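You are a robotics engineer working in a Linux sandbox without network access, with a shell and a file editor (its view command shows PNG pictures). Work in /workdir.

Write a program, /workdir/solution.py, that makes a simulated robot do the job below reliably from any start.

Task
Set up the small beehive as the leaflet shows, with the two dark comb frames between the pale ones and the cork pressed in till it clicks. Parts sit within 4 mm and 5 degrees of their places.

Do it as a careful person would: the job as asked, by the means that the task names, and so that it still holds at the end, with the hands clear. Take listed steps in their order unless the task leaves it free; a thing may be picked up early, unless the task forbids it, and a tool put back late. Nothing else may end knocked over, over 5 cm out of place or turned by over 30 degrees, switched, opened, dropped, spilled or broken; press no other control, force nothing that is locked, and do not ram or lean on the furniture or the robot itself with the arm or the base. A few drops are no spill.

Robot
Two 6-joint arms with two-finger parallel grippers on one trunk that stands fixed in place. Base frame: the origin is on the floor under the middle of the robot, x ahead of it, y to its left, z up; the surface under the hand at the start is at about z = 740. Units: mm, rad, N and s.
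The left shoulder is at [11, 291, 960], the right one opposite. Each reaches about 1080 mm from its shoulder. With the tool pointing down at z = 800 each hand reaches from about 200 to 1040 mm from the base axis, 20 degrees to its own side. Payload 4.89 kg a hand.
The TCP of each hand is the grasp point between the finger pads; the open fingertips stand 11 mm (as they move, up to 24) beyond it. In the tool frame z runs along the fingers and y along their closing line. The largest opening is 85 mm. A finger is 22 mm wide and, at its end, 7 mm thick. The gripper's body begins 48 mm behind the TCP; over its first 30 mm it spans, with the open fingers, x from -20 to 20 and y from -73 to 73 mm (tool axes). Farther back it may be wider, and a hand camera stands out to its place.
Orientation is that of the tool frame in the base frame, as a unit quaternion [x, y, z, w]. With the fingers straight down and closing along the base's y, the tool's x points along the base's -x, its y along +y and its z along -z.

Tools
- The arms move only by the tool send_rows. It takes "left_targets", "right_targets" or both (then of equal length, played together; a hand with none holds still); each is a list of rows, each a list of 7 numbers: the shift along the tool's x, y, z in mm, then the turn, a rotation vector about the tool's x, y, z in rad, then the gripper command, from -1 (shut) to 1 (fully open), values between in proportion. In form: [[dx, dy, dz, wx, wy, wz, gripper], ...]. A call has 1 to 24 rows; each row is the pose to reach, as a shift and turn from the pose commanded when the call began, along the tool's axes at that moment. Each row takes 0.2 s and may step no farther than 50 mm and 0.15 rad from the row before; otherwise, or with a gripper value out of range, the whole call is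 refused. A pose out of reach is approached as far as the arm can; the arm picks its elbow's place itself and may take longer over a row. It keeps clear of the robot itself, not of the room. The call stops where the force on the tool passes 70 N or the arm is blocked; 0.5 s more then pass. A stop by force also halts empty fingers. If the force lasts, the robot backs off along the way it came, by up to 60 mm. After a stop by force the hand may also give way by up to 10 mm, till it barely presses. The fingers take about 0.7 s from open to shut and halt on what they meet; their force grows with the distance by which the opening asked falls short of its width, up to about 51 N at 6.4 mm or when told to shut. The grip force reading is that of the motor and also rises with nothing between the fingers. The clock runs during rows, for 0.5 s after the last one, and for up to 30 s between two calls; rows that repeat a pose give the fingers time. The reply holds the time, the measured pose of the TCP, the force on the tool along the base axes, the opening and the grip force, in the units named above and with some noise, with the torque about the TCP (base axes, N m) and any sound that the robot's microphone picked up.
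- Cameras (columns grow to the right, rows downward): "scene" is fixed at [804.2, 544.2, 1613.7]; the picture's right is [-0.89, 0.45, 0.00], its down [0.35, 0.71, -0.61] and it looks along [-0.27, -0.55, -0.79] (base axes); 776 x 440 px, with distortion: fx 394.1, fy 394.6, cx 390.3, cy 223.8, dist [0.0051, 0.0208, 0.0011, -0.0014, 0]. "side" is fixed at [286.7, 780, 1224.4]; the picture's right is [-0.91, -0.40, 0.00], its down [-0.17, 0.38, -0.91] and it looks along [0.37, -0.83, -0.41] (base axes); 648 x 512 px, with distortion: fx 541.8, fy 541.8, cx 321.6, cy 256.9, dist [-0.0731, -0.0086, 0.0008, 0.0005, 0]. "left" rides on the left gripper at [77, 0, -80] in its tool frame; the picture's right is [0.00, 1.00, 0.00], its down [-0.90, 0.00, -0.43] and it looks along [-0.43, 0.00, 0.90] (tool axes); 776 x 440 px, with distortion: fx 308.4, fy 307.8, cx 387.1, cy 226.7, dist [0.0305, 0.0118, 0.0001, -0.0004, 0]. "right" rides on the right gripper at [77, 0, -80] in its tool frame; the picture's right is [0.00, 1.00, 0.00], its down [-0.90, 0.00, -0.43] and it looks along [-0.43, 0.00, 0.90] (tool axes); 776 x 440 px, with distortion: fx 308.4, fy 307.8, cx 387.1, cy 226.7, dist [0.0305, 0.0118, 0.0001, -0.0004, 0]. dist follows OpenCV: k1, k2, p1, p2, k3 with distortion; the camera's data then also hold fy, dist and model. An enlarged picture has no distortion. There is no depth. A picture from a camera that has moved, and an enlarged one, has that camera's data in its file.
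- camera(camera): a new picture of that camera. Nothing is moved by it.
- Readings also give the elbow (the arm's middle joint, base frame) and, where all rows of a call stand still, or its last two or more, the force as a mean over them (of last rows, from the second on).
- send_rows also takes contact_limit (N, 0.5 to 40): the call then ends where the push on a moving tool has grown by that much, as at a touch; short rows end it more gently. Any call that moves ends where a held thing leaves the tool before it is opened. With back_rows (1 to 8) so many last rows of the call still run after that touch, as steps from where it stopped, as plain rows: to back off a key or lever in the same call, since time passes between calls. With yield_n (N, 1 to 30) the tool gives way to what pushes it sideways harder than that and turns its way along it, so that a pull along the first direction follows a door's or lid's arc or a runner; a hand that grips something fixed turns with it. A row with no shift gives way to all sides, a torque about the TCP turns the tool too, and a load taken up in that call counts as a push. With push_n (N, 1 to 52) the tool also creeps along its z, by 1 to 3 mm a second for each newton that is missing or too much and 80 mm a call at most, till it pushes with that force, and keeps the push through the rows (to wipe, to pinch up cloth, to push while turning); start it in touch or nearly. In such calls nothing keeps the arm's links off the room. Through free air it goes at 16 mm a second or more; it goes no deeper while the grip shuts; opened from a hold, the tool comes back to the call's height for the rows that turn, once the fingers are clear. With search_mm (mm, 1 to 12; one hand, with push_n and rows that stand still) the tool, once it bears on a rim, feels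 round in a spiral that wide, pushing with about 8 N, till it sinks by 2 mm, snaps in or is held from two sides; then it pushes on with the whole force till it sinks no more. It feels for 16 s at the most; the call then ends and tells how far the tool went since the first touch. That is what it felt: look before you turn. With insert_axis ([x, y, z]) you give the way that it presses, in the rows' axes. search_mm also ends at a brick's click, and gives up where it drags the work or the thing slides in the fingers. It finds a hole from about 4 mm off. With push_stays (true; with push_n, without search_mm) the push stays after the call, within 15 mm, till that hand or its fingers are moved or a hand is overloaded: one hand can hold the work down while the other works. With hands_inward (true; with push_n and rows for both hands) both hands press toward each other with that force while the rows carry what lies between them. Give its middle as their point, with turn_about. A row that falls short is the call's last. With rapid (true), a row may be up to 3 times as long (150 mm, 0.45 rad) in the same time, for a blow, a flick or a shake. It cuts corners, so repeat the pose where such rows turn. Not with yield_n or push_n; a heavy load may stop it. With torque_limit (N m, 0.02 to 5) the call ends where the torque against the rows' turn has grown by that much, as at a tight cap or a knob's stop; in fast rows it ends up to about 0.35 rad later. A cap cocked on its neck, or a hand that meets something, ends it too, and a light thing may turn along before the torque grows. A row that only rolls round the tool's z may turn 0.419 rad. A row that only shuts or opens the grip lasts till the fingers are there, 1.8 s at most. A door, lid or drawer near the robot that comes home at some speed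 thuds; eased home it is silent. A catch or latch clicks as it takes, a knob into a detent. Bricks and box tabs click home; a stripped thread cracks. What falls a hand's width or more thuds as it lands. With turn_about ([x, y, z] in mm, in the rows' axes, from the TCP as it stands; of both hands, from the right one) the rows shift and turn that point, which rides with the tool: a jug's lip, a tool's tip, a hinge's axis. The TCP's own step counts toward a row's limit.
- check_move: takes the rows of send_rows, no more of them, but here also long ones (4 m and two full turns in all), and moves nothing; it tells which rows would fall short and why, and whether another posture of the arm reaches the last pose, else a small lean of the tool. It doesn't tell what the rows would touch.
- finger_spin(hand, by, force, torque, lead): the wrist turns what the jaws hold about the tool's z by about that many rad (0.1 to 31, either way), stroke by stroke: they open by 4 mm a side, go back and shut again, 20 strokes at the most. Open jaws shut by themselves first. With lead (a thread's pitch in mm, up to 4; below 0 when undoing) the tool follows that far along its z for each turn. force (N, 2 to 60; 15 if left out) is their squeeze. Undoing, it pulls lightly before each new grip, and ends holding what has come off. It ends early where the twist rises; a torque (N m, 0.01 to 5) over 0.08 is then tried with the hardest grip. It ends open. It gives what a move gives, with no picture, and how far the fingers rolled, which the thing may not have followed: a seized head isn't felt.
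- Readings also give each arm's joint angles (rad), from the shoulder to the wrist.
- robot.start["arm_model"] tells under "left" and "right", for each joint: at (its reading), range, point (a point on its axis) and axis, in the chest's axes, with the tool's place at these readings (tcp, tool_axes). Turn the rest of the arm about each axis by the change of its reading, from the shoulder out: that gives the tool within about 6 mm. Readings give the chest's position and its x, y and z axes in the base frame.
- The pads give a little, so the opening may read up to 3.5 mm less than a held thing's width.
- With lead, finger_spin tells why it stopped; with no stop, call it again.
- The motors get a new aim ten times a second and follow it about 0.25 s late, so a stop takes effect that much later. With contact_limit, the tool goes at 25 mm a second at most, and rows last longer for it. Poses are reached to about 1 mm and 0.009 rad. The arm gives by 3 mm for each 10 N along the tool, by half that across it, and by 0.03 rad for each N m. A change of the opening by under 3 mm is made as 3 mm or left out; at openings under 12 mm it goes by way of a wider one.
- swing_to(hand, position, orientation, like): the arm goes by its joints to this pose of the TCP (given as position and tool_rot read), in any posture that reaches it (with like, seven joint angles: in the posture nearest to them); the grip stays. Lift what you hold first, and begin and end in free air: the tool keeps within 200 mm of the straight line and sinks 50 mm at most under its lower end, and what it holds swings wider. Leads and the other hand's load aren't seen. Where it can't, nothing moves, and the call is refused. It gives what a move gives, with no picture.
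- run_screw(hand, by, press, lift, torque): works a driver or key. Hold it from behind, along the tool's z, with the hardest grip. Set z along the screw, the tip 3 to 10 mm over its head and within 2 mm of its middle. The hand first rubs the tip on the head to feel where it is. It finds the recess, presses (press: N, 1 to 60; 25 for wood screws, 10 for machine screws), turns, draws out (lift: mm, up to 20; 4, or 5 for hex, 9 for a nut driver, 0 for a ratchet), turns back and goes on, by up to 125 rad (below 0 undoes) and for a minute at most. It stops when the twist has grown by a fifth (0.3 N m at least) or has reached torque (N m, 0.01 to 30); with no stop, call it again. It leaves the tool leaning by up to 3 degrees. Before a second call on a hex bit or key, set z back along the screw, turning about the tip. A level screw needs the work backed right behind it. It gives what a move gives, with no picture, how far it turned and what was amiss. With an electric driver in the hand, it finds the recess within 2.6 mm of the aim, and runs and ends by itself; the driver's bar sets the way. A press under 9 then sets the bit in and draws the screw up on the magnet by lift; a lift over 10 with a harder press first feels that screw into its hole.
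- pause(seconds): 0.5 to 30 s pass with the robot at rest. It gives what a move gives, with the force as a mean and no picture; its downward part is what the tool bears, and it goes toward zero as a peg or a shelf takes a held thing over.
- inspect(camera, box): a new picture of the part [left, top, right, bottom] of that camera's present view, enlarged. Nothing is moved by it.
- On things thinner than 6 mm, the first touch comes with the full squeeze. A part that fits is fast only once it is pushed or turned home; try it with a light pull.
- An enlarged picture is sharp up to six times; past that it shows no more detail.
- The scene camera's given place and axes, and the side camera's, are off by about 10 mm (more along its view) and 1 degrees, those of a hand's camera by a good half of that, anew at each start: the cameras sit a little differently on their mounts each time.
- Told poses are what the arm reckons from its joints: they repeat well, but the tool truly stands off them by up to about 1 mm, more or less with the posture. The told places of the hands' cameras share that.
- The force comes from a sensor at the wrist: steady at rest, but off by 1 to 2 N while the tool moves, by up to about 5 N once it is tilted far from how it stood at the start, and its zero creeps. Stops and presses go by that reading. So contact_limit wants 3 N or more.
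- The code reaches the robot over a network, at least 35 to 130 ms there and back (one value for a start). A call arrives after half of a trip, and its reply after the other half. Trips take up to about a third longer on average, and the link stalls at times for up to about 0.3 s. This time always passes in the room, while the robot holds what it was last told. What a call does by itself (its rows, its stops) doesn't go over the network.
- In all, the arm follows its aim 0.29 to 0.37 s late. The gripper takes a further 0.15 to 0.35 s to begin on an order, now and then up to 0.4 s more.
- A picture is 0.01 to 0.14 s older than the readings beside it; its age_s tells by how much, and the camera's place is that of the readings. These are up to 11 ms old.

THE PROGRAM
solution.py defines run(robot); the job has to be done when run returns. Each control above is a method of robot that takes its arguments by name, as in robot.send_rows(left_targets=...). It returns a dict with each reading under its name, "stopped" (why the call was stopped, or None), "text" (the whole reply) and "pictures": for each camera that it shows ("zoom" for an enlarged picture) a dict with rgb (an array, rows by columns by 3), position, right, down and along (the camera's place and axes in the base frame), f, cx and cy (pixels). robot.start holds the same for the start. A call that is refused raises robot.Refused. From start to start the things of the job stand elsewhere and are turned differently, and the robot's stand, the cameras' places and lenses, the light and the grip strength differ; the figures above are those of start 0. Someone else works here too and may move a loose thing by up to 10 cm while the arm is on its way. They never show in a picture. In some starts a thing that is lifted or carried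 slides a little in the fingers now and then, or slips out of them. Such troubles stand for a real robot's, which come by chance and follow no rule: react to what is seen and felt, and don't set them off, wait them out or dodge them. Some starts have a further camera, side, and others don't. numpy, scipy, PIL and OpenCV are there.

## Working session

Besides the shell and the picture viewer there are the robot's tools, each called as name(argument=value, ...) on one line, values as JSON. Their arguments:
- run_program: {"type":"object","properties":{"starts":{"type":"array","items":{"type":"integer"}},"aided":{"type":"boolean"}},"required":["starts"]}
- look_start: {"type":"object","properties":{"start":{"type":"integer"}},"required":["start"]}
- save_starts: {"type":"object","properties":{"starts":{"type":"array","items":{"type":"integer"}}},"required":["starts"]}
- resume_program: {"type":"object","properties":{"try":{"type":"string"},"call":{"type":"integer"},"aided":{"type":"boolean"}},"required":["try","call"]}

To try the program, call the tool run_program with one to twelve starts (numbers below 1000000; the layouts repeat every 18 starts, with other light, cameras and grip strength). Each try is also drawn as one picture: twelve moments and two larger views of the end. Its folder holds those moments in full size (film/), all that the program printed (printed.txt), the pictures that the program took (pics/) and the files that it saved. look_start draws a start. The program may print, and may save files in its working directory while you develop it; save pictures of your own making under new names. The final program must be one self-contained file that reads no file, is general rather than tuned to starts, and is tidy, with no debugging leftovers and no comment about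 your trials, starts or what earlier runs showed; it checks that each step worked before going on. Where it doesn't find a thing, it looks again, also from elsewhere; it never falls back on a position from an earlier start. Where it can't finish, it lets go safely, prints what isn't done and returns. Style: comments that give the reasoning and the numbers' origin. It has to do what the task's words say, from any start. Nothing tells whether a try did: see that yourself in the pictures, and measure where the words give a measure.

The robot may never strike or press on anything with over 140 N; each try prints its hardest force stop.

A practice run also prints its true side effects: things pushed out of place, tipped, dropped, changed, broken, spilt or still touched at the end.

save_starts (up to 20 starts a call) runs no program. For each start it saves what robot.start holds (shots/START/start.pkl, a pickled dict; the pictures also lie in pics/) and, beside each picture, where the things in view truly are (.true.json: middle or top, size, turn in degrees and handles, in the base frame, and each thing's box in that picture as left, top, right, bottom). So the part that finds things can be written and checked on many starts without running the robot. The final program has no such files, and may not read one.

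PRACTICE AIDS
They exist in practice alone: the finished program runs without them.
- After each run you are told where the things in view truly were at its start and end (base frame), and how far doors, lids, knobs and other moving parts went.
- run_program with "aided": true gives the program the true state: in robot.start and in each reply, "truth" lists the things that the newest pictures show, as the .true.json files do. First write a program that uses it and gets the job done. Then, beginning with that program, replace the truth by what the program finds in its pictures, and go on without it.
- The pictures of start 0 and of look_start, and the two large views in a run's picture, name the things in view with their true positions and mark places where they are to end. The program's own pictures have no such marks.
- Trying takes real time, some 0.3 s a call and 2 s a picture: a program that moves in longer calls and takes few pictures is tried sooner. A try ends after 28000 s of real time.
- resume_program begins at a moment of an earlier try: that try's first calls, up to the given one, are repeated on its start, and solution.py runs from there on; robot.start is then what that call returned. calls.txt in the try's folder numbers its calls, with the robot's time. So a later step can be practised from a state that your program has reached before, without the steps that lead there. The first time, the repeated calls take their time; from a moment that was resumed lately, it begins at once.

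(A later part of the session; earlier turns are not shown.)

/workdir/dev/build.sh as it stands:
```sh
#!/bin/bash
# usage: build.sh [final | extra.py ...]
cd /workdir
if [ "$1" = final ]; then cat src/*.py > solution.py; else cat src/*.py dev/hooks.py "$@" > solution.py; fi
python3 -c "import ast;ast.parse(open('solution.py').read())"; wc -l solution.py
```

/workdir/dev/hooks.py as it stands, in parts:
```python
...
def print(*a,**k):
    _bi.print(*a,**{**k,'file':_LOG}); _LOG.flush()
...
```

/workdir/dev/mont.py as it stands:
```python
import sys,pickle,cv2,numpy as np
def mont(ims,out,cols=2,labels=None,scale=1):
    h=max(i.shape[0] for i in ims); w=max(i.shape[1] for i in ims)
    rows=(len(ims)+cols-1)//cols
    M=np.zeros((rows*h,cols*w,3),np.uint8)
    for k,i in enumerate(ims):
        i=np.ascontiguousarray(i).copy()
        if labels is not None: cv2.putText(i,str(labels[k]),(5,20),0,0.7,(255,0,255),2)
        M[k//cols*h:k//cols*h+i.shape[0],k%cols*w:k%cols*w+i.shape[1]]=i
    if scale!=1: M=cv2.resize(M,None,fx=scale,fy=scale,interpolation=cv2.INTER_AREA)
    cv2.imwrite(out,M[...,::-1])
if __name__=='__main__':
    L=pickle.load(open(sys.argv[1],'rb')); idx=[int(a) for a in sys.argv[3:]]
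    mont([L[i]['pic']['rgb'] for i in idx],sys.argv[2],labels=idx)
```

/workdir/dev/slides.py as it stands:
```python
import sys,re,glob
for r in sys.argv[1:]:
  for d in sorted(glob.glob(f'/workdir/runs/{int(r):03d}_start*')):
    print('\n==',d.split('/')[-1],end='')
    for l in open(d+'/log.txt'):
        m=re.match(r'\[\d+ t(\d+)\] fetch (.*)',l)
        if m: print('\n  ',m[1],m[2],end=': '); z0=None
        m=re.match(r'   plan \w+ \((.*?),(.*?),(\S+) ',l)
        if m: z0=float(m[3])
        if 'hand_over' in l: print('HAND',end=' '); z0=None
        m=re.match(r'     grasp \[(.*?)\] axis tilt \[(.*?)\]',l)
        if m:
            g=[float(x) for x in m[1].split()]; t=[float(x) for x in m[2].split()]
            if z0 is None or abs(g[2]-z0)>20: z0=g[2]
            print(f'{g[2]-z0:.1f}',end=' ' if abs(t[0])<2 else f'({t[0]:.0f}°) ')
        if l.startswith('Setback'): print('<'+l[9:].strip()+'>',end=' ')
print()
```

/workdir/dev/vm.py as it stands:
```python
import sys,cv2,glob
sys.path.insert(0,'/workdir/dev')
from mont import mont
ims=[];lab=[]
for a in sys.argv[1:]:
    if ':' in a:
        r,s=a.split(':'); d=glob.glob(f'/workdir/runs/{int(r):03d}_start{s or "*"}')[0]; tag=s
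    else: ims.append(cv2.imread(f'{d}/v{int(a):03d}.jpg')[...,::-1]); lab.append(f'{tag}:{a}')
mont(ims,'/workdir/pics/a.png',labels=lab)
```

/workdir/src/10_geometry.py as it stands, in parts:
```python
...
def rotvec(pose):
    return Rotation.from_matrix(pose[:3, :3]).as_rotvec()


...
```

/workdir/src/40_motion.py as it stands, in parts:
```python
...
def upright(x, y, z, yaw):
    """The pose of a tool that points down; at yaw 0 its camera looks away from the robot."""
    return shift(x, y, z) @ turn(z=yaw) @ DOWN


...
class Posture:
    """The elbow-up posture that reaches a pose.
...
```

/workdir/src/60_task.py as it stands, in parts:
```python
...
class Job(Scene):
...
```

run_program(starts=[18,19,20,21,22,23,24,25,26,27,28,29], aided=true)

```text
start 18: the simulator could not run this start; take another

start 19: the program did not end by itself; ended at 149 s after 48 calls; force stops 0; side effects: none; picture: runs/016_start19/film.png
truly, at the start (base frame, mm): hive box middle [553.0, -60.0, 802.0], turned 110.0 degrees; foundation frame middle [660.0, -265.0, 798.0], turned -90.0 degrees; comb frame middle [660.0, -315.0, 798.0], turned -90.0 degrees; comb frame middle [660.0, -415.0, 798.0], turned -90.0 degrees; foundation frame middle [660.0, -365.0, 798.0], turned -90.0 degrees; syrup feeder middle [698.0, 160.0, 790.0], turned -123.0 degrees; entrance gate middle [618.0, 450.0, 744.0], turned -142.0 degrees; crown board middle [492.0, -359.0, 752.0], turned -95.0 degrees; hive roof middle [507.0, 219.0, 786.0], turned -91.0 degrees; cork middle [724.0, 359.0, 753.0], turned -29.0 degrees; leaflet middle [911.0, 226.0, 873.0], turned -80.0 degrees
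truly, at the end (base frame, mm): hive box middle [553.0, -60.0, 802.0], turned 110.0 degrees; foundation frame middle [660.0, -265.0, 798.0], turned -90.0 degrees; comb frame middle [660.0, -315.0, 798.0], turned -90.0 degrees; comb frame middle [660.0, -415.0, 798.0], turned -90.0 degrees; foundation frame middle [660.0, -365.0, 798.0], turned -90.0 degrees; syrup feeder middle [698.0, 160.0, 790.0], turned -123.0 degrees; entrance gate middle [618.0, 450.0, 744.0], turned -142.0 degrees; crown board middle [492.0, -359.0, 752.0], turned -95.0 degrees; hive roof middle [507.0, 219.0, 786.0], turned -91.0 degrees; cork middle [724.0, 359.0, 753.0], turned -29.0 degrees

start 20: the simulator could not run this start; take another

start 21: the program ran to its end; ended at 765 s after 286 calls; force stops 0; side effects: none; picture: runs/016_start21/film.png
truly, at the start (base frame, mm): hive box middle [481.0, -14.0, 802.0], turned -96.0 degrees; foundation frame middle [610.0, -215.0, 798.0], turned -90.0 degrees; comb frame middle [610.0, -265.0, 798.0], turned -90.0 degrees; comb frame middle [610.0, -365.0, 798.0], turned -90.0 degrees; foundation frame middle [610.0, -315.0, 798.0], turned -90.0 degrees; syrup feeder middle [694.0, 131.0, 790.0], turned -178.0 degrees; entrance gate middle [490.0, 200.0, 744.0], turned -174.0 degrees; crown board middle [427.0, -273.0, 752.0], turned -85.0 degrees; hive roof middle [464.0, 374.0, 786.0], turned 1.0 degrees; cork middle [677.0, 382.0, 753.0], turned -177.0 degrees; leaflet middle [870.0, 275.0, 873.0], turned -80.0 degrees
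truly, at the end (base frame, mm): hive box middle [481.0, -13.0, 802.0], turned -96.0 degrees; foundation frame middle [503.0, 64.0, 806.0], turned -96.0 degrees; comb frame middle [499.0, 29.0, 806.0], turned -96.0 degrees; comb frame middle [494.0, -7.0, 806.0], turned -97.0 degrees; foundation frame middle [491.0, -43.0, 806.0], turned -96.0 degrees; syrup feeder middle [486.0, -88.0, 802.0], turned -96.0 degrees; entrance gate middle [409.0, 38.0, 796.0], turned -96.0 degrees; crown board middle [495.0, -14.0, 868.0], turned -96.0 degrees; hive roof middle [495.0, -15.0, 894.0], turned -96.0 degrees; cork middle [495.0, -14.0, 881.0], turned 67.0 degrees
END calls 286 pics 90 sim 765.2 real 3064 cpu 263

start 22: the program did not end by itself; ended at 216 s after 75 calls; force stops 0; side effects: none; picture: runs/016_start22/film.png
truly, at the start (base frame, mm): hive box middle [619.0, 36.0, 802.0], turned 28.0 degrees; foundation frame middle [760.0, -215.0, 798.0], turned -90.0 degrees; comb frame middle [760.0, -265.0, 798.0], turned -90.0 degrees; comb frame middle [760.0, -365.0, 798.0], turned -90.0 degrees; foundation frame middle [760.0, -315.0, 798.0], turned -90.0 degrees; syrup feeder middle [820.0, -143.0, 790.0], turned -90.0 degrees; entrance gate middle [849.0, 481.0, 744.0], turned -173.0 degrees; crown board middle [588.0, -283.0, 752.0], turned -91.0 degrees; hive roof middle [627.0, 388.0, 786.0], turned 83.0 degrees; cork middle [778.0, 388.0, 753.0], turned 59.0 degrees
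truly, at the end (base frame, mm): hive box middle [619.0, 36.0, 802.0], turned 28.0 degrees; foundation frame middle [542.0, 11.0, 806.0], turned 28.0 degrees; comb frame middle [760.0, -265.0, 798.0], turned -90.0 degrees; comb frame middle [760.0, -365.0, 798.0], turned -90.0 degrees; foundation frame middle [638.0, 62.0, 806.0], turned 28.0 degrees; syrup feeder middle [820.0, -143.0, 790.0], turned -90.0 degrees; entrance gate middle [849.0, 481.0, 744.0], turned -173.0 degrees; crown board middle [588.0, -283.0, 752.0], turned -91.0 degrees; hive roof middle [627.0, 388.0, 786.0], turned 83.0 degrees; cork middle [778.0, 388.0, 753.0], turned 59.0 degrees

start 23: the simulator could not run this start; take another

start 24: the simulator could not run this start; take another

start 25: the program ran to its end; ended at 733 s after 274 calls; force stops 0; side effects: none; picture: runs/016_start25/film.png
truly, at the start (base frame, mm): hive box middle [714.0, -70.0, 802.0], turned 10.0 degrees; foundation frame middle [610.0, -215.0, 798.0], turned -90.0 degrees; comb frame middle [610.0, -265.0, 798.0], turned -90.0 degrees; comb frame middle [610.0, -365.0, 798.0], turned -90.0 degrees; foundation frame middle [610.0, -315.0, 798.0], turned -90.0 degrees; syrup feeder middle [419.0, -41.0, 790.0], turned 27.0 degrees; entrance gate middle [473.0, 476.0, 744.0], turned 139.0 degrees; crown board middle [430.0, -335.0, 752.0], turned -92.0 degrees; hive roof middle [519.0, 279.0, 786.0], turned -96.0 degrees; cork middle [700.0, 476.0, 753.0], turned 180.0 degrees; leaflet middle [863.0, 343.0, 873.0], turned -82.0 degrees
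truly, at the end (base frame, mm): hive box middle [713.0, -70.0, 802.0], turned 10.0 degrees; foundation frame middle [633.0, -70.0, 806.0], turned 10.0 degrees; comb frame middle [668.0, -65.0, 806.0], turned 10.0 degrees; comb frame middle [704.0, -59.0, 806.0], turned 10.0 degrees; foundation frame middle [739.0, -52.0, 806.0], turned 10.0 degrees; syrup feeder middle [783.0, -44.0, 802.0], turned 10.0 degrees; entrance gate middle [684.0, -154.0, 796.0], turned 10.0 degrees; crown board middle [711.0, -57.0, 868.0], turned 10.0 degrees; hive roof middle [710.0, -57.0, 894.0], turned -170.0 degrees; cork middle [711.0, -57.0, 881.0], turned 145.0 degrees
END calls 274 pics 90 sim 732.6 real 3028 cpu 270

start 26: the program ran to its end; ended at 782 s after 290 calls; force stops 0; side effects: none; picture: runs/016_start26/film.png
truly, at the start (base frame, mm): hive box middle [662.0, -22.0, 802.0], turned -94.0 degrees; foundation frame middle [710.0, -215.0, 798.0], turned -90.0 degrees; comb frame middle [710.0, -265.0, 798.0], turned -90.0 degrees; comb frame middle [710.0, -365.0, 798.0], turned -90.0 degrees; foundation frame middle [710.0, -315.0, 798.0], turned -90.0 degrees; syrup feeder middle [778.0, 186.0, 790.0], turned 17.0 degrees; entrance gate middle [641.0, 534.0, 744.0], turned 51.0 degrees; crown board middle [533.0, -314.0, 752.0], turned -98.0 degrees; hive roof middle [567.0, 285.0, 786.0], turned -89.0 degrees; cork middle [791.0, 521.0, 753.0], turned 77.0 degrees; leaflet middle [959.0, 294.0, 873.0], turned -82.0 degrees
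truly, at the end (base frame, mm): hive box middle [663.0, -21.0, 802.0], turned -95.0 degrees; foundation frame middle [684.0, 57.0, 806.0], turned -95.0 degrees; comb frame middle [679.0, 21.0, 806.0], turned -95.0 degrees; comb frame middle [677.0, -15.0, 806.0], turned -95.0 degrees; foundation frame middle [674.0, -51.0, 806.0], turned -95.0 degrees; syrup feeder middle [670.0, -96.0, 802.0], turned 85.0 degrees; entrance gate middle [589.0, 28.0, 796.0], turned -95.0 degrees; crown board middle [676.0, -22.0, 868.0], turned -95.0 degrees; hive roof middle [677.0, -22.0, 894.0], turned -94.0 degrees; cork middle [676.0, -22.0, 881.0], turned 34.0 degrees
END calls 290 pics 94 sim 782.3 real 3051 cpu 245

start 27: the program did not end by itself; ended at 145 s after 56 calls; force stops 0; side effects: none; picture: runs/016_start27/film.png
truly, at the start (base frame, mm): hive box middle [475.0, -125.0, 802.0], turned -154.0 degrees; foundation frame middle [560.0, -315.0, 798.0], turned -90.0 degrees; comb frame middle [560.0, -365.0, 798.0], turned -90.0 degrees; comb frame middle [560.0, -465.0, 798.0], turned -90.0 degrees; foundation frame middle [560.0, -415.0, 798.0], turned -90.0 degrees; syrup feeder middle [600.0, 100.0, 790.0], turned -90.0 degrees; entrance gate middle [472.0, 371.0, 744.0], turned 56.0 degrees; crown board middle [369.0, -433.0, 752.0], turned -87.0 degrees; hive roof middle [404.0, 182.0, 786.0], turned -86.0 degrees; cork middle [580.0, 304.0, 753.0], turned 37.0 degrees; leaflet middle [802.0, 221.0, 873.0], turned -84.0 degrees
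truly, at the end (base frame, mm): hive box middle [475.0, -125.0, 802.0], turned -154.0 degrees; foundation frame middle [550.0, -101.0, 806.0], turned -154.0 degrees; comb frame middle [560.0, -365.0, 798.0], turned -90.0 degrees; comb frame middle [560.0, -465.0, 798.0], turned -90.0 degrees; foundation frame middle [560.0, -415.0, 798.0], turned -90.0 degrees; syrup feeder middle [600.0, 100.0, 790.0], turned -90.0 degrees; entrance gate middle [472.0, 371.0, 744.0], turned 56.0 degrees; crown board middle [369.0, -433.0, 752.0], turned -87.0 degrees; hive roof middle [404.0, 182.0, 786.0], turned -86.0 degrees; cork middle [580.0, 304.0, 753.0], turned 37.0 degrees

start 28: the simulator could not run this start; take another

start 29: the program ran to its end; ended at 568 s after 207 calls; force stops 0; side effects: none; picture: runs/016_start29/film.png
truly, at the start (base frame, mm): hive box middle [476.0, -115.0, 802.0], turned -22.0 degrees; foundation frame middle [610.0, -315.0, 798.0], turned -90.0 degrees; comb frame middle [610.0, -365.0, 798.0], turned -90.0 degrees; comb frame middle [610.0, -465.0, 798.0], turned -90.0 degrees; foundation frame middle [610.0, -415.0, 798.0], turned -90.0 degrees; syrup feeder middle [652.0, 106.0, 790.0], turned -85.0 degrees; entrance gate middle [688.0, 18.0, 744.0], turned -13.0 degrees; crown board middle [425.0, -399.0, 752.0], turned -90.0 degrees; hive roof middle [462.0, 180.0, 786.0], turned -95.0 degrees; cork middle [616.0, 332.0, 753.0], turned -145.0 degrees; leaflet middle [835.0, 175.0, 873.0], turned -88.0 degrees
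truly, at the end (base frame, mm): hive box middle [473.0, -114.0, 802.0], turned -22.0 degrees; foundation frame middle [405.0, -71.0, 806.0], turned -22.0 degrees; comb frame middle [438.0, -86.0, 806.0], turned -22.0 degrees; comb frame middle [472.0, -99.0, 806.0], turned -22.0 degrees; foundation frame middle [505.0, -113.0, 806.0], turned -22.0 degrees; syrup feeder middle [547.0, -129.0, 802.0], turned -22.0 degrees; entrance gate middle [404.0, -170.0, 796.0], turned -22.0 degrees; crown board middle [425.0, -399.0, 752.0], turned -90.0 degrees; hive roof middle [462.0, 180.0, 786.0], turned -95.0 degrees; cork middle [616.0, 332.0, 753.0], turned -145.0 degrees
CRASH Setback('the crown board could not be built in')
END calls 207 pics 69 sim 567.5 real 2388 cpu 198
```

```bash
cd /workdir; free -m | head -2; ls runs | tail -15; for s in 19 22 27; do echo "== $s"; ls runs/016_start$s | grep -v '^v0' | tr '\n' ' '; echo; tail -c 600 runs/016_start$s/printed.txt; tail -n 4 runs/016_start$s/log.txt | cut -c1-200; tail -n 2 runs/016_start$s/calls.txt | cut -c1-200; done; dmesg 2>/dev/null | tail -5; df -h /workdir | tail -1
```

```text
               total        used        free      shared  buff/cache   available
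Mem:            3984         280        3789          13          76        3703
014_start13
014_start14
015_start15
016_start18
016_start19
016_start20
016_start21
016_start22
016_start23
016_start24
016_start25
016_start26
016_start27
016_start28
016_start29
== 19
calls.txt film film.png log.txt pics printed.txt solution.py state045.pkl 
   plan right (-0.0,0.0,98.2 h90.0 t0.0,-180.0) 40.0 0.0
[45 t141] close_in right first pale frame 
[45 t141] go right (658.6,-265.0,961.8 h-179.9 t180.0,0.4)
[45 t141] go left (450.0,660.0,1150.0 h120.0 t90.0,-155.9)
47 148.7 s send_rows
48 148.8 s inspect
== 22
calls.txt film film.png log.txt pics printed.txt solution.py state025.pkl state034.pkl state049.pkl state058.pkl 
     v25 BOX q0.73 n85 c0.51 moved 0.2mm 0.1deg (612.6,47.6,740.2 h28.0 t-0.1,-0.0)
     #72 right {'contact_limit': 5} rows 20 asked [-0.17  0.18 32.13] at [638.4, 61.0, 863.3] F [0.7, -0.3, 1.4] T [0.04, 0.13, -0.01] w 22.0 STOP stopped in row 20 (right hand): the force on the tool
   lowered second pale frame -0.8
[74 t216] check_seated right second pale frame
74 215.9 s send_rows
75 216.4 s inspect
== 27
calls.txt film film.png log.txt pics printed.txt solution.py state025.pkl state034.pkl state052.pkl 
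   plan right (-0.0,0.0,98.2 h90.0 t0.0,-180.0) 40.0 0.0
[52 t137] close_in right second pale frame 
[52 t137] go right (558.2,-415.4,962.4 h-179.9 t179.9,0.5)
     v20 PALE_FRAME q0.97 n117 c0.78 moved 0.8mm 0.1deg (557.8,-415.6,754.8 h90.1 t-0.1,0.0)
55 145.1 s send_rows
56 145.3 s inspect
/dev/vda        252G  3.1G   79G   4% /
```

```bash
cd /workdir && grep -n "Setback\|SEATED" runs/016_start29/log.txt | cut -c1-200; tail -n 60 runs/016_start29/log.txt | cut -c1-200 | head -40; python3 dev/slides.py 16
```

```text
128:   SEATED first pale frame 0.91 [0.26 0.07 0.15] [-0.44  1.06 -0.12]
170:   SEATED second pale frame 0.85 [ 0.3   0.54 -0.18] [0.01 1.27 0.13]
220:   SEATED first dark frame 0.92 [-0.55  2.17  0.99] [-0.16  1.03 -0.02]
265:   SEATED second dark frame 0.76 [-0.07 -0.72 -0.49] [0.45 1.41 0.03]
315:   SEATED feeder 0.78 [ 0.3  -0.62 -0.48] [ 0.43 -0.75  0.16]
361:   SEATED gate 0.94 [-0.69 -0.46 -0.62] [ 1.7  -0.81 -0.71]
363:Setback: no arm can take the crown board as it lies.
373:Setback: no arm can take the crown board as it lies.
382:Setback: no arm can take the crown board as it lies.
391:Setback: no arm can take the crown board as it lies.
400:Setback: no arm can take the crown board as it lies.
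409:Setback: no arm can take the crown board as it lies.
418:Setback: no arm can take the crown board as it lies.
427:Setback: no arm can take the crown board as it lies.
436:    raise Setback(f'the {part.name} could not be built in')
437:<run_path>.Setback: the crown board could not be built in
     search crown board v63 q1.00 n206 c1.00 (425.9,-399.0,740.0 h89.5 t0.0,0.1) mid [ 425.91 -398.96  752.  ]
     v63 BOARD q1.00 n206 c1.00 moved 0.0mm 0.1deg (425.9,-399.0,740.0 h89.5 t0.0,0.1)
  locate crown board True [ 425.93 -398.97  752.01]
[192 t537] fetch crown board
Setback: no arm can take the crown board as it lies.
[192 t537] recover crown board
[194 t544] find_again crown board 
[194 t544] go right (375.9,-399.0,1054.0 h180.0 t-180.0,0.0)
     v64 BOARD q1.00 n206 c1.00 moved 0.2mm 0.4deg (425.9,-399.0,740.2 h89.6 t0.2,0.5)
     search crown board v64 q1.00 n206 c1.00 (425.9,-399.0,740.0 h89.5 t0.0,0.1) mid [ 425.91 -398.96  751.97]
     v64 BOARD q1.00 n205 c1.00 moved 0.0mm 0.1deg (425.9,-399.0,740.0 h89.5 t0.1,0.1)
  locate crown board True [ 425.91 -398.96  751.99]
[195 t544] fetch crown board
Setback: no arm can take the crown board as it lies.
[195 t544] recover crown board
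[197 t550] find_again crown board 
[197 t550] go right (375.9,-399.0,1054.0 h180.0 t-180.0,0.0)
     v65 BOARD q1.00 n206 c1.00 moved 0.3mm 0.4deg (425.9,-399.0,740.3 h89.6 t0.2,0.5)
     search crown board v65 q1.00 n206 c1.00 (425.9,-399.0,740.0 h89.5 t0.0,0.1) mid [ 425.92 -398.97  751.99]
     v65 BOARD q1.00 n206 c1.00 moved 0.0mm 0.1deg (425.9,-399.0,740.0 h89.5 t0.0,0.1)
  locate crown board True [ 425.94 -398.97  752.01]
[198 t550] fetch crown board
Setback: no arm can take the crown board as it lies.
[198 t550] recover crown board
[200 t556] find_again crown board 
[200 t556] go right (375.9,-399.0,1054.0 h180.0 t-180.0,0.0)
     v66 BOARD q1.00 n206 c1.00 moved 0.3mm 0.4deg (425.9,-399.0,740.3 h89.6 t0.2,0.5)
     search crown board v66 q1.00 n206 c1.00 (425.9,-399.0,740.0 h89.5 t0.0,0.1) mid [ 425.94 -398.97  752.  ]
     v66 BOARD q1.00 n206 c1.00 moved 0.1mm 0.1deg (425.9,-399.0,740.1 h89.5 t0.1,0.1)
  locate crown board True [ 425.93 -398.99  752.05]
[201 t556] fetch crown board
Setback: no arm can take the crown board as it lies.
[201 t556] recover crown board
[203 t561] find_again crown board 
[203 t561] go right (375.9,-399.0,1054.0 h180.0 t-180.0,0.0)
     v67 BOARD q1.00 n206 c1.00 moved 0.2mm 0.4deg (425.9,-399.0,740.3 h89.5 t0.2,0.5)
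     search crown board v67 q1.00 n206 c1.00 (425.9,-399.0,740.0 h89.5 t0.0,0.1) mid [ 425.93 -398.96  752.  ]
     v67 BOARD q1.00 n206 c1.00 moved 0.0mm 0.1deg (425.9,-398.9,740.0 h89.5 t0.0,0.1)
  locate crown board True [ 425.96 -398.96  752.  ]
[204 t561] fetch crown board

== 016_start18
   62 first pale frame: 0.2 0.5 0.3 0.0 
   163 second pale frame: 1.0 0.4 0.6 0.4 
   239 first dark frame: 
== 016_start19
   141 first pale frame: 
== 016_start20
   63 first pale frame: 0.7 0.1 0.7 0.6 
   169 second pale frame: 1.6 0.8 0.2 0.5 
   254 first dark frame: 2.4 1.6 1.5 0.5 
   332 second dark frame: 1.1 0.5 -0.4 -0.5 
   382 feeder: 0.8 0.9 0.8 1.2 
   437 gate: -14.1(-49°) HAND 0.0(-50°) 0.0(-12°) -1.4(-12°) -2.0(-12°) 
   512 crown board: 0.2 -0.0 0.0 -0.1 -0.4 -0.1 
   568 cork: 0.8 1.2 0.3 
   629 roof: <the roof is not where it was.> 
   648 roof: 0.4 0.3 
== 016_start21
   63 first pale frame: 1.1 1.1 1.5 0.8 
   167 second pale frame: 0.7 4.0 4.0 3.8 
   250 first dark frame: 1.2 1.3 1.2 0.4 
   324 second dark frame: 1.6 1.3 0.5 0.9 0.3 
   372 feeder: <the feeder slipped out of the fingers.> 
   402 feeder: 0.7 0.6 0.9 0.8 
   456 gate: 0.0(55°) HAND 0.0(55°) 0.0(-12°) -0.4(-12°) 0.1(-12°) 
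   542 crown board: <the crown board is not where it was.> 
   579 crown board: 0.5 -0.2 0.3 
   626 cork: 0.1 0.1 -0.3 
   675 roof: 0.3 0.2 0.2 
== 016_start22
   64 first pale frame: 3.4 3.1 3.2 3.8 
   131 second pale frame: 1.3 5.8 6.9 6.9 5.7 
== 016_start23
   66 first pale frame: 0.9 1.0 0.6 0.7 
   168 second pale frame: 0.5 0.4 1.6 1.5 0.6 0.5 
   250 first dark frame: 
== 016_start24
== 016_start25
   66 first pale frame: 0.8 0.5 0.9 0.4 
   165 second pale frame: 0.9 2.0 2.1 0.9 0.8 
   249 first dark frame: 2.0 0.7 0.2 -1.2 -1.7 -1.4 -1.0 
   348 second dark frame: 1.2 -0.9 -1.5 -1.8 
   400 feeder: 0.0 0.2 0.1 0.1 
   451 gate: -14.4(-49°) HAND 0.0(-50°) 0.0(-13°) -1.6(-12°) -2.0(-12°) 
   534 crown board: -0.4 -0.9 -0.9 -1.2(3°) -0.9(3°) 
   589 cork: 0.6 0.6 0.7 0.8 
   648 roof: 0.2 -0.2 0.0 
== 016_start26
   174 first pale frame: 0.3 0.6 0.7 0.0 
   251 second pale frame: 1.4 1.1 1.5 1.3 
   334 first dark frame: 1.4 0.9 1.2 0.8 
   380 second dark frame: 1.3 1.8 1.3 1.2 0.9 
   428 feeder: -0.2 0.5 0.3 0.3 
   482 gate: 0.0(-55°) HAND 0.0(-55°) 0.0(-12°) -1.5(-11°) -1.9(-12°) -1.9(-11°) 
   564 crown board: 1.1 0.8 0.6 0.4(-3°) 0.5(-3°) 
   608 cork: 0.8 0.6 0.2 
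   668 roof: 0.1 -0.5 -0.1 
== 016_start27
   65 first pale frame: 2.1 0.1 3.4 3.1 2.2 
   137 second pale frame: 
== 016_start28
   64 first pale frame: 1.2 <the first pale frame slipped out of the fingers.> 
   142 first pale frame: 5.0 <the first pale frame slid in the fingers.> 
   217 first pale frame: 4.6 <the first pale frame slid in the fingers.> 
   285 first pale frame: 
== 016_start29
   62 first pale frame: 0.4 2.3 2.1 0.7 
   166 second pale frame: -0.4 1.6 1.5 1.0 
   248 first dark frame: 1.5 0.5 0.4 0.0 
   332 second dark frame: 1.5 1.3 2.0 1.8 
   379 feeder: 1.1 1.7 1.8 1.2 
   427 gate: 0.0(55°) HAND 0.0(55°) 0.0(-11°) -0.2(-12°) -0.2(-12°) 
   518 crown board: <no arm can take the crown board as it lies.> 
   532 crown board: <no arm can take the crown board as it lies.> 
   537 crown board: <no arm can take the crown board as it lies.> 
   544 crown board: <no arm can take the crown board as it lies.> 
   550 crown board: <no arm can take the crown board as it lies.> 
   556 crown board: <no arm can take the crown board as it lies.> 
   561 crown board: <no arm can take the crown board as it lies.> 
   568 crown board: <no arm can take the crown board as it lies.> 
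```

View /workdir/runs/016_start29/film.png

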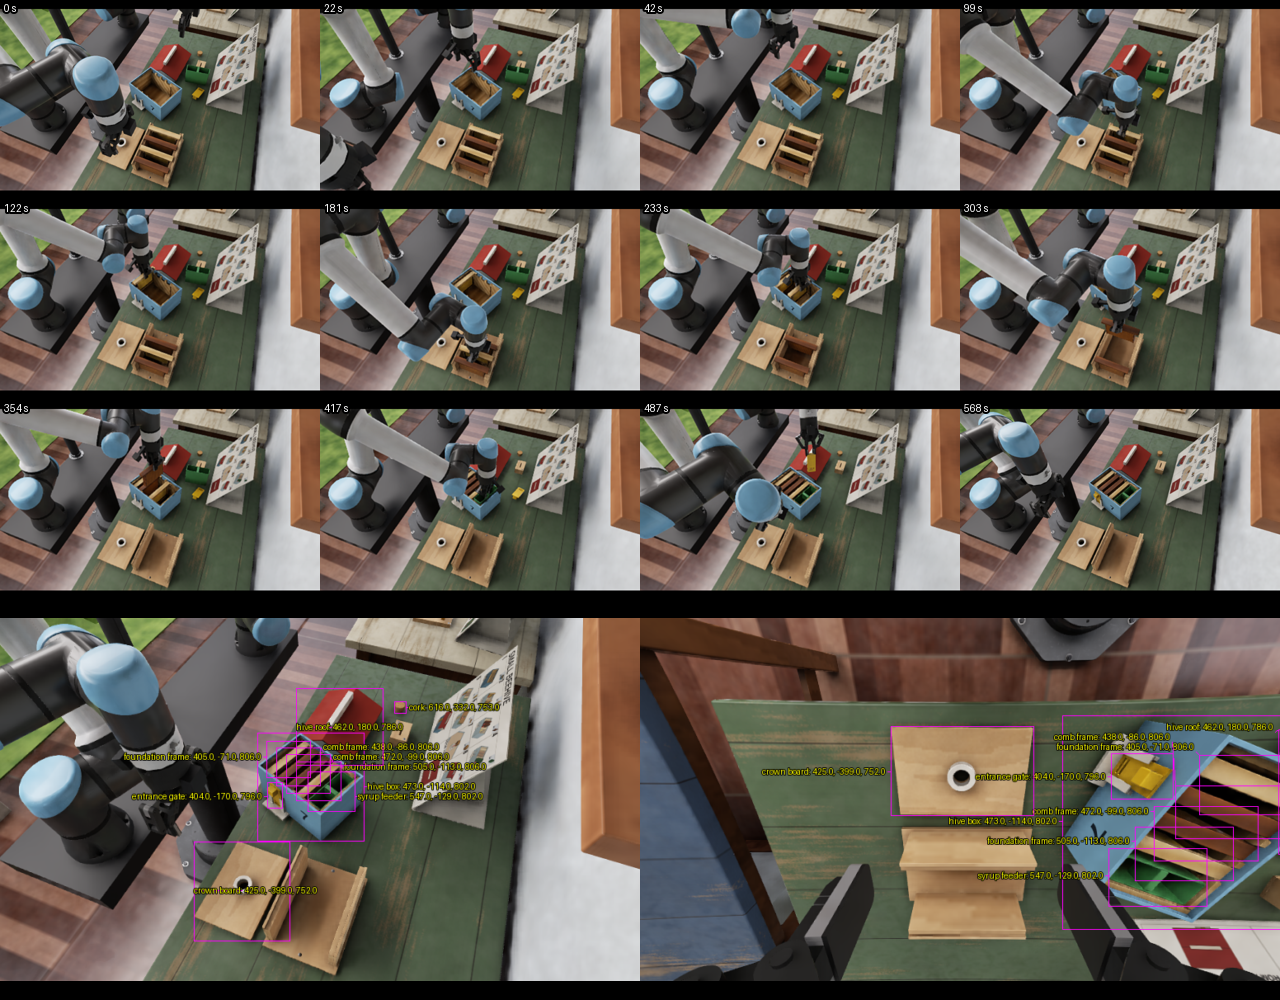

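```bash
cd /workdir && cat > dev/elbow.py <<'E'
def dev_run(robot):
    J=Job(robot)
    for arm in J.arms[1:]:
      for z in (771,900):
        for x,y in ((425,-399),(390,-399),(369,-433),(350,-433),(330,-420),(310,-420),(290,-420),(350,-300),(300,-250),(350,-550),(300,-550)):
          for yaw in (0,np.pi*0.8):
            p=upright(x,y,z,yaw); b=inv(arm.pose)@p
            rows=[[float(v) for v in (*b[:3,3],*rotvec(b),1)]]
            r=robot.check_move(**{arm.side+'_targets':rows})
            print(x,y,z,round(yaw,1),round(Posture(arm,p).spare,2),r['text'][:170].replace('\n',' '))
E
dev/build.sh dev/elbow.py; grep -n "Setback" -B7 -A14 runs/016_start28/log.txt | cut -c1-170 | head -60
```

```text
1692 solution.py
85-     v13 PALE_FRAME q0.75 n97 c0.65 moved 2.7mm 0.3deg (606.1,-213.0,877.1 h90.2 t-0.1,0.3)
86-     v13 PALE_FRAME q0.84 n103 c0.69 moved 1.0mm 1.0deg (607.8,-213.0,877.8 h90.2 t-0.1,-1.0)
87-     grasp [-1.06  0.55 99.4 ] axis tilt [-0.01  0.05] width 21.9
88-[33 t107] put_in right
89-[33 t107] bring right
90-[33 t107] go right (559.3,-19.0,1001.3 h-160.2 t-169.3,-60.9)
91-     #34 right {} rows 8 asked [ 48.29 195.02 -24.39] at [567.8, -53.7, 996.3] F [0.6, 0.6, 0.3] T [-0.09, 0.09, 0.02] w 0.0 STOP stopped in row 5 (right hand): the he
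92:Setback: the first pale frame slipped out of the fingers.
93-[34 t110] recover first pale frame
94-[37 t115] go right (513.1,-34.8,1004.0 h-160.2 t-169.3,-61.1)
95-[38 t117] check_seated right first pale frame
96-[39 t117] go right (486.2,40.0,1004.5 h-160.1 t-169.2,-61.3)
97-     v14 BOX q1.00 n180 c0.90 moved 0.2mm 0.1deg (533.3,56.5,739.9 h109.8 t0.0,0.1)
98-     v15 BOX q1.00 n182 c0.91 moved 0.3mm 0.0deg (533.4,56.6,739.6 h109.8 t0.0,0.1)
99-     v15 PALE_FRAME q0.30 n65 c0.22 moved 9.2mm 6.8deg (566.2,-14.4,753.3 h110.8 t4.0,-5.4)
100-   SEATED first pale frame 0.3 [-1.83  3.7  -6.84] [-6.54 -1.79  0.88]
101-[41 t119] find_again first pale frame 
102-[41 t119] go right (518.7,-52.9,1054.0 h180.0 t-180.0,0.0)
103-     v16 PALE_FRAME q0.00 n0 c0.00 moved 25.4mm 18.0deg (557.0,-74.4,904.1 h109.9 t-17.3,5.1)
104-     v16 PALE_FRAME q0.24 n24 c0.16 moved 18.0mm 2.1deg (601.6,-204.7,766.9 h89.6 t1.3,1.6)
105-  locate first pale frame False False
106-[43 t122] go right (568.7,-102.9,1054.0 h-90.0 t-0.0,-180.0)
--
136-     v22 PALE_FRAME q0.53 n70 c0.47 moved 5.9mm 0.8deg (618.0,-123.2,789.1 h98.7 t-0.1,0.6)
137-     v22 PALE_FRAME q0.53 n69 c0.46 moved 6.4mm 0.9deg (616.8,-123.3,789.0 h98.7 t-0.1,0.7)
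138-     v22 PALE_FRAME q0.59 n76 c0.51 moved 7.0mm 0.9deg (615.6,-123.4,789.1 h98.7 t-0.0,0.7)
139-     grasp [  1.17   0.48 103.16] axis tilt [-0.34  0.2 ] width 21.9  vs seat [-118.95  -19.11   30.01] [  0.33   0.1  -11.05]
140-[60 t192] lower_home right
141-[60 t192] go right (620.3,-124.1,898.3 h-171.6 t-177.8,-26.3)
142-     #62 right {'contact_limit': 5} rows 23 asked [ 0.24 -0.43 54.05] at [620.5, -124.0, 844.2] F [0.4, 0.6, -0.4] T [-0.08, 0.05, 0.02] w 21.9   
143:Setback: the first pale frame slid in the fingers.
144-[63 t203] recover first pale frame
145-[66 t209] go right (513.2,-34.7,1004.0 h-160.2 t169.4,60.9)
146-[67 t212] check_seated right first pale frame
147-[68 t212] go right (539.8,-110.6,1003.8 h-160.3 t-169.1,-60.5)
148-     v23 BOX q1.00 n190 c0.95 moved 0.5mm 0.1deg (533.3,56.2,739.9 h109.8 t0.1,0.2)
149-     v24 BOX q1.00 n211 c0.94 moved 0.3mm 0.1deg (533.1,56.1,740.1 h109.8 t-0.0,0.1)
150-     v24 PALE_FRAME q0.26 n61 c0.20 moved 5.8mm 2.0deg (564.9,-18.2,756.9 h110.6 t-0.7,1.8)
151-   SEATED first pale frame 0.26 [-1.59 -7.49 -3.18] [1.79 0.05 0.79]
152-[70 t214] find_again first pale frame 
153-[70 t214] go right (570.1,-123.5,1054.0 h180.0 t-180.0,0.0)
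154-     v25 PALE_FRAME q0.53 n80 c0.53 moved 32.7mm 2.2deg (615.3,-120.0,773.1 h98.8 t1.8,0.6)
155-     v25 PALE_FRAME q0.54 n81 c0.54 moved 33.0mm 3.1deg (614.9,-117.9,777.4 h98.8 t3.0,0.7)
156-     search first pale frame v25 q0.84 n126 c0.84 (590.1,-127.7,751.4 h98.7 t-0.1,-0.0) mid [ 590.07 -127.64  797.39]
157-     v25 PALE_FRAME q0.84 n126 c0.84 moved 0.6mm 0.1deg (590.1,-127.8,750.9 h98.7 t-0.1,-0.0)
--
173-     v28 PALE_FRAME q0.91 n118 c0.79 moved 4.7mm 0.3deg (591.6,-128.1,790.0 h98.8 t-0.1,0.3)
174-     v28 PALE_FRAME q0.92 n119 c0.79 moved 4.7mm 0.3deg (591.6,-128.2,790.0 h98.8 t-0.1,0.3)
175-     v28 PALE_FRAME q0.91 n118 c0.79 moved 4.7mm 0.3deg (591.6,-128.2,790.0 h98.8 t-0.1,0.3)
176-     grasp [  0.25   0.38 102.81] axis tilt [-0.26  0.13] width 21.9  vs seat [-114.26    7.7    29.97] [  0.26   0.09 -11.09]
177-[81 t232] lower_home right
178-[81 t232] go right (591.9,-128.7,896.9 h-171.4 t-178.0,-27.0)
179-     #83 right {'contact_limit': 5} rows 22 asked [ 0.3   0.06 53.84] at [592.0, -128.5, 843.3] F [-0.1, 0.5, -0.1] T [-0.08, 0.01, 0.03] w 21.9   
180:Setback: the first pale frame slid in the fingers.
181-[84 t272] recover first pale frame
182-[87 t278] go right (512.9,-35.2,1004.0 h-160.2 t169.3,61.1)
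183-[88 t280] check_seated right first pale frame
184-[89 t280] go right (540.0,-110.6,1003.9 h-160.1 t169.2,61.3)
185-     v29 BOX q1.00 n190 c0.95 moved 0.4mm 0.1deg (533.4,56.3,739.9 h109.8 t0.0,0.1)
186-     v30 BOX q1.00 n211 c0.94 moved 0.4mm 0.1deg (533.0,56.0,740.0 h109.8 t-0.0,0.1)
```

run_program(starts=[29], aided=true)

```text
start 29: the program ran to its end; ended at 5 s after 44 calls; force stops 0; side effects: none; picture: runs/017_start29/film.png
truly, at the start (base frame, mm): hive box middle [476.0, -115.0, 802.0], turned -22.0 degrees; foundation frame middle [610.0, -315.0, 798.0], turned -90.0 degrees; comb frame middle [610.0, -365.0, 798.0], turned -90.0 degrees; comb frame middle [610.0, -465.0, 798.0], turned -90.0 degrees; foundation frame middle [610.0, -415.0, 798.0], turned -90.0 degrees; syrup feeder middle [652.0, 106.0, 790.0], turned -85.0 degrees; entrance gate middle [688.0, 18.0, 744.0], turned -13.0 degrees; crown board middle [425.0, -399.0, 752.0], turned -90.0 degrees; hive roof middle [462.0, 180.0, 786.0], turned -95.0 degrees; cork middle [616.0, 332.0, 753.0], turned -145.0 degrees; leaflet middle [835.0, 175.0, 873.0], turned -88.0 degrees
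truly, at the end (base frame, mm): hive box middle [476.0, -115.0, 802.0], turned -22.0 degrees; foundation frame middle [610.0, -315.0, 798.0], turned -90.0 degrees; comb frame middle [610.0, -365.0, 798.0], turned -90.0 degrees; comb frame middle [610.0, -465.0, 798.0], turned -90.0 degrees; foundation frame middle [610.0, -415.0, 798.0], turned -90.0 degrees; syrup feeder middle [652.0, 106.0, 790.0], turned -85.0 degrees; entrance gate middle [688.0, 18.0, 744.0], turned -13.0 degrees; crown board middle [425.0, -399.0, 752.0], turned -90.0 degrees; hive roof middle [462.0, 180.0, 786.0], turned -95.0 degrees; cork middle [616.0, 332.0, 753.0], turned -145.0 degrees; leaflet middle [835.0, 175.0, 873.0], turned -88.0 degrees
END calls 44 pics 0 sim 0 real 10 cpu 1
```

```bash
cd /workdir && cut -c1-150 runs/017_start29/log.txt | awk 'NR%2==1' | head -30; sed -n 107,135p runs/016_start28/log.txt | cut -c1-150; python3 dev/vm.py 16:28 13 16 17 22
```

```text
425 -399 771 0 0.03 every row is in reach
390 -399 771 0 -0.07 every row is in reach
369 -433 771 0 -0.13 every row is in reach
350 -433 771 0 -0.18 every row is in reach
330 -420 771 0 -0.23 right hand would fall short: row 1 (row 1: the arm would meet the robot's body; short by 4.0 mm and 0.0 rad; no clear posture rea
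310 -420 771 0 -0.29 right hand would fall short: row 1 (row 1: the arm would meet the robot's body; short by 28.0 mm and 0.0 rad; no clear posture re
290 -420 771 0 -0.34 right hand would fall short: row 1 (row 1: the arm would meet the robot's body; short by 48.0 mm and 0.0 rad; another posture of 
350 -300 771 0 -0.11 every row is in reach
300 -250 771 0 -0.17 every row is in reach
350 -550 771 0 -0.1 every row is in reach
300 -550 771 0 -0.23 every row is in reach
425 -399 900 0 0.17 every row is in reach
390 -399 900 0 0.09 every row is in reach
369 -433 900 0 0.05 every row is in reach
350 -433 900 0 0.01 every row is in reach
330 -420 900 0 -0.02 every row is in reach
310 -420 900 0 -0.06 every row is in reach
290 -420 900 0 -0.09 every row is in reach
350 -300 900 0 0.06 every row is in reach
300 -250 900 0 0.02 every row is in reach
350 -550 900 0 0.07 every row is in reach
300 -550 900 0 -0.02 every row is in reach
     v17 PALE_FRAME q0.10 n13 c0.09 moved 17.5mm 22.1deg (571.7,-66.7,886.3 h112.9 t-20.7,-5.6)
     v17 PALE_FRAME q0.34 n38 c0.25 moved 59.1mm 30.7deg (638.6,-197.3,800.8 h91.6 t8.6,-29.4)
  locate first pale frame False False
[45 t126] go left (518.7,-52.9,1054.0 h180.0 t-180.0,0.0)
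[45 t126] go right (450.0,-660.0,1150.0 h-120.0 t-90.0,-155.9)
     v18 PALE_FRAME q0.10 n15 c0.10 moved 28.5mm 15.7deg (573.7,-80.4,903.5 h98.1 t-13.5,-2.0)
     v18 PALE_FRAME q0.00 n0 c0.00 moved 103.6mm 15.9deg (611.6,-270.3,666.0 h78.3 t-9.8,-5.4)
  locate first pale frame False False
[48 t136] go left (600.0,470.0,1150.0 h90.0 t0.0,-180.0)
     v19 PALE_FRAME q0.00 n0 c0.00 moved 0.0mm 0.0deg (568.7,-53.1,896.9 h106.3 t-0.2,-0.0)
     v19 PALE_FRAME q0.00 n0 c0.00 moved 0.0mm 0.0deg (608.2,-214.1,753.0 h90.2 t0.0,0.0)
     search first pale frame v19 q0.78 n77 c0.51 (604.1,-99.0,752.1 h110.2 t0.0,0.0) mid [604.1  -99.05 798.08]
     v19 PALE_FRAME q0.79 n78 c0.52 moved 0.3mm 0.0deg (604.1,-98.7,752.2 h110.2 t-0.0,0.0)
  locate first pale frame True [604.17 -98.75 798.19]
[50 t142] fetch first pale frame
   plan right (-0.0,0.0,98.2 h90.0 t0.0,-180.0) 40.0 0.0
[50 t142] close_in right first pale frame 
[50 t142] go right (604.3,-98.7,960.4 h-159.8 t-168.9,-62.3)
[50 t142] go left (450.0,660.0,1150.0 h120.0 t90.0,-155.9)
     v20 PALE_FRAME q0.01 n2 c0.01 moved 0.2mm 0.0deg (603.9,-98.8,752.2 h110.2 t-0.0,0.0)
     v20 PALE_FRAME q0.00 n0 c0.00 moved 5.4mm 34.8deg (609.0,-96.3,752.2 h145.0 t-0.0,0.0)
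     v20 PALE_FRAME q0.00 n0 c0.00 moved 5.4mm 34.8deg (609.0,-96.3,752.2 h145.0 t-0.0,0.0)
     v20 PALE_FRAME q0.70 n92 c0.61 moved 28.5mm 11.1deg (619.2,-122.8,750.2 h99.1 t0.0,0.0)
     v21 PALE_FRAME q0.63 n94 c0.63 moved 5.1mm 0.4deg (619.7,-123.3,745.2 h98.7 t0.0,-0.1)
     v21 PALE_FRAME q0.64 n96 c0.64 moved 5.2mm 0.5deg (619.5,-123.4,745.1 h98.7 t0.0,-0.1)
     v21 PALE_FRAME q0.62 n93 c0.62 moved 5.2mm 0.2deg (618.5,-123.5,745.1 h98.9 t0.0,-0.1)
     v21 PALE_FRAME q0.62 n93 c0.62 moved 5.7mm 0.4deg (616.9,-123.7,745.0 h98.7 t0.0,-0.1)
     #57 right {'contact_limit': 6} rows 8 asked [ 0.26  0.16 28.06] at [620.2, -123.5, 843.8] F [0.5, 0.7, 0.1] T [-0.1, 0.08, 0.02] w 40.5   
     v22 PALE_FRAME q0.53 n68 c0.45 moved 5.6mm 0.6deg (618.6,-123.2,789.3 h98.7 t-0.1,0.4)
```

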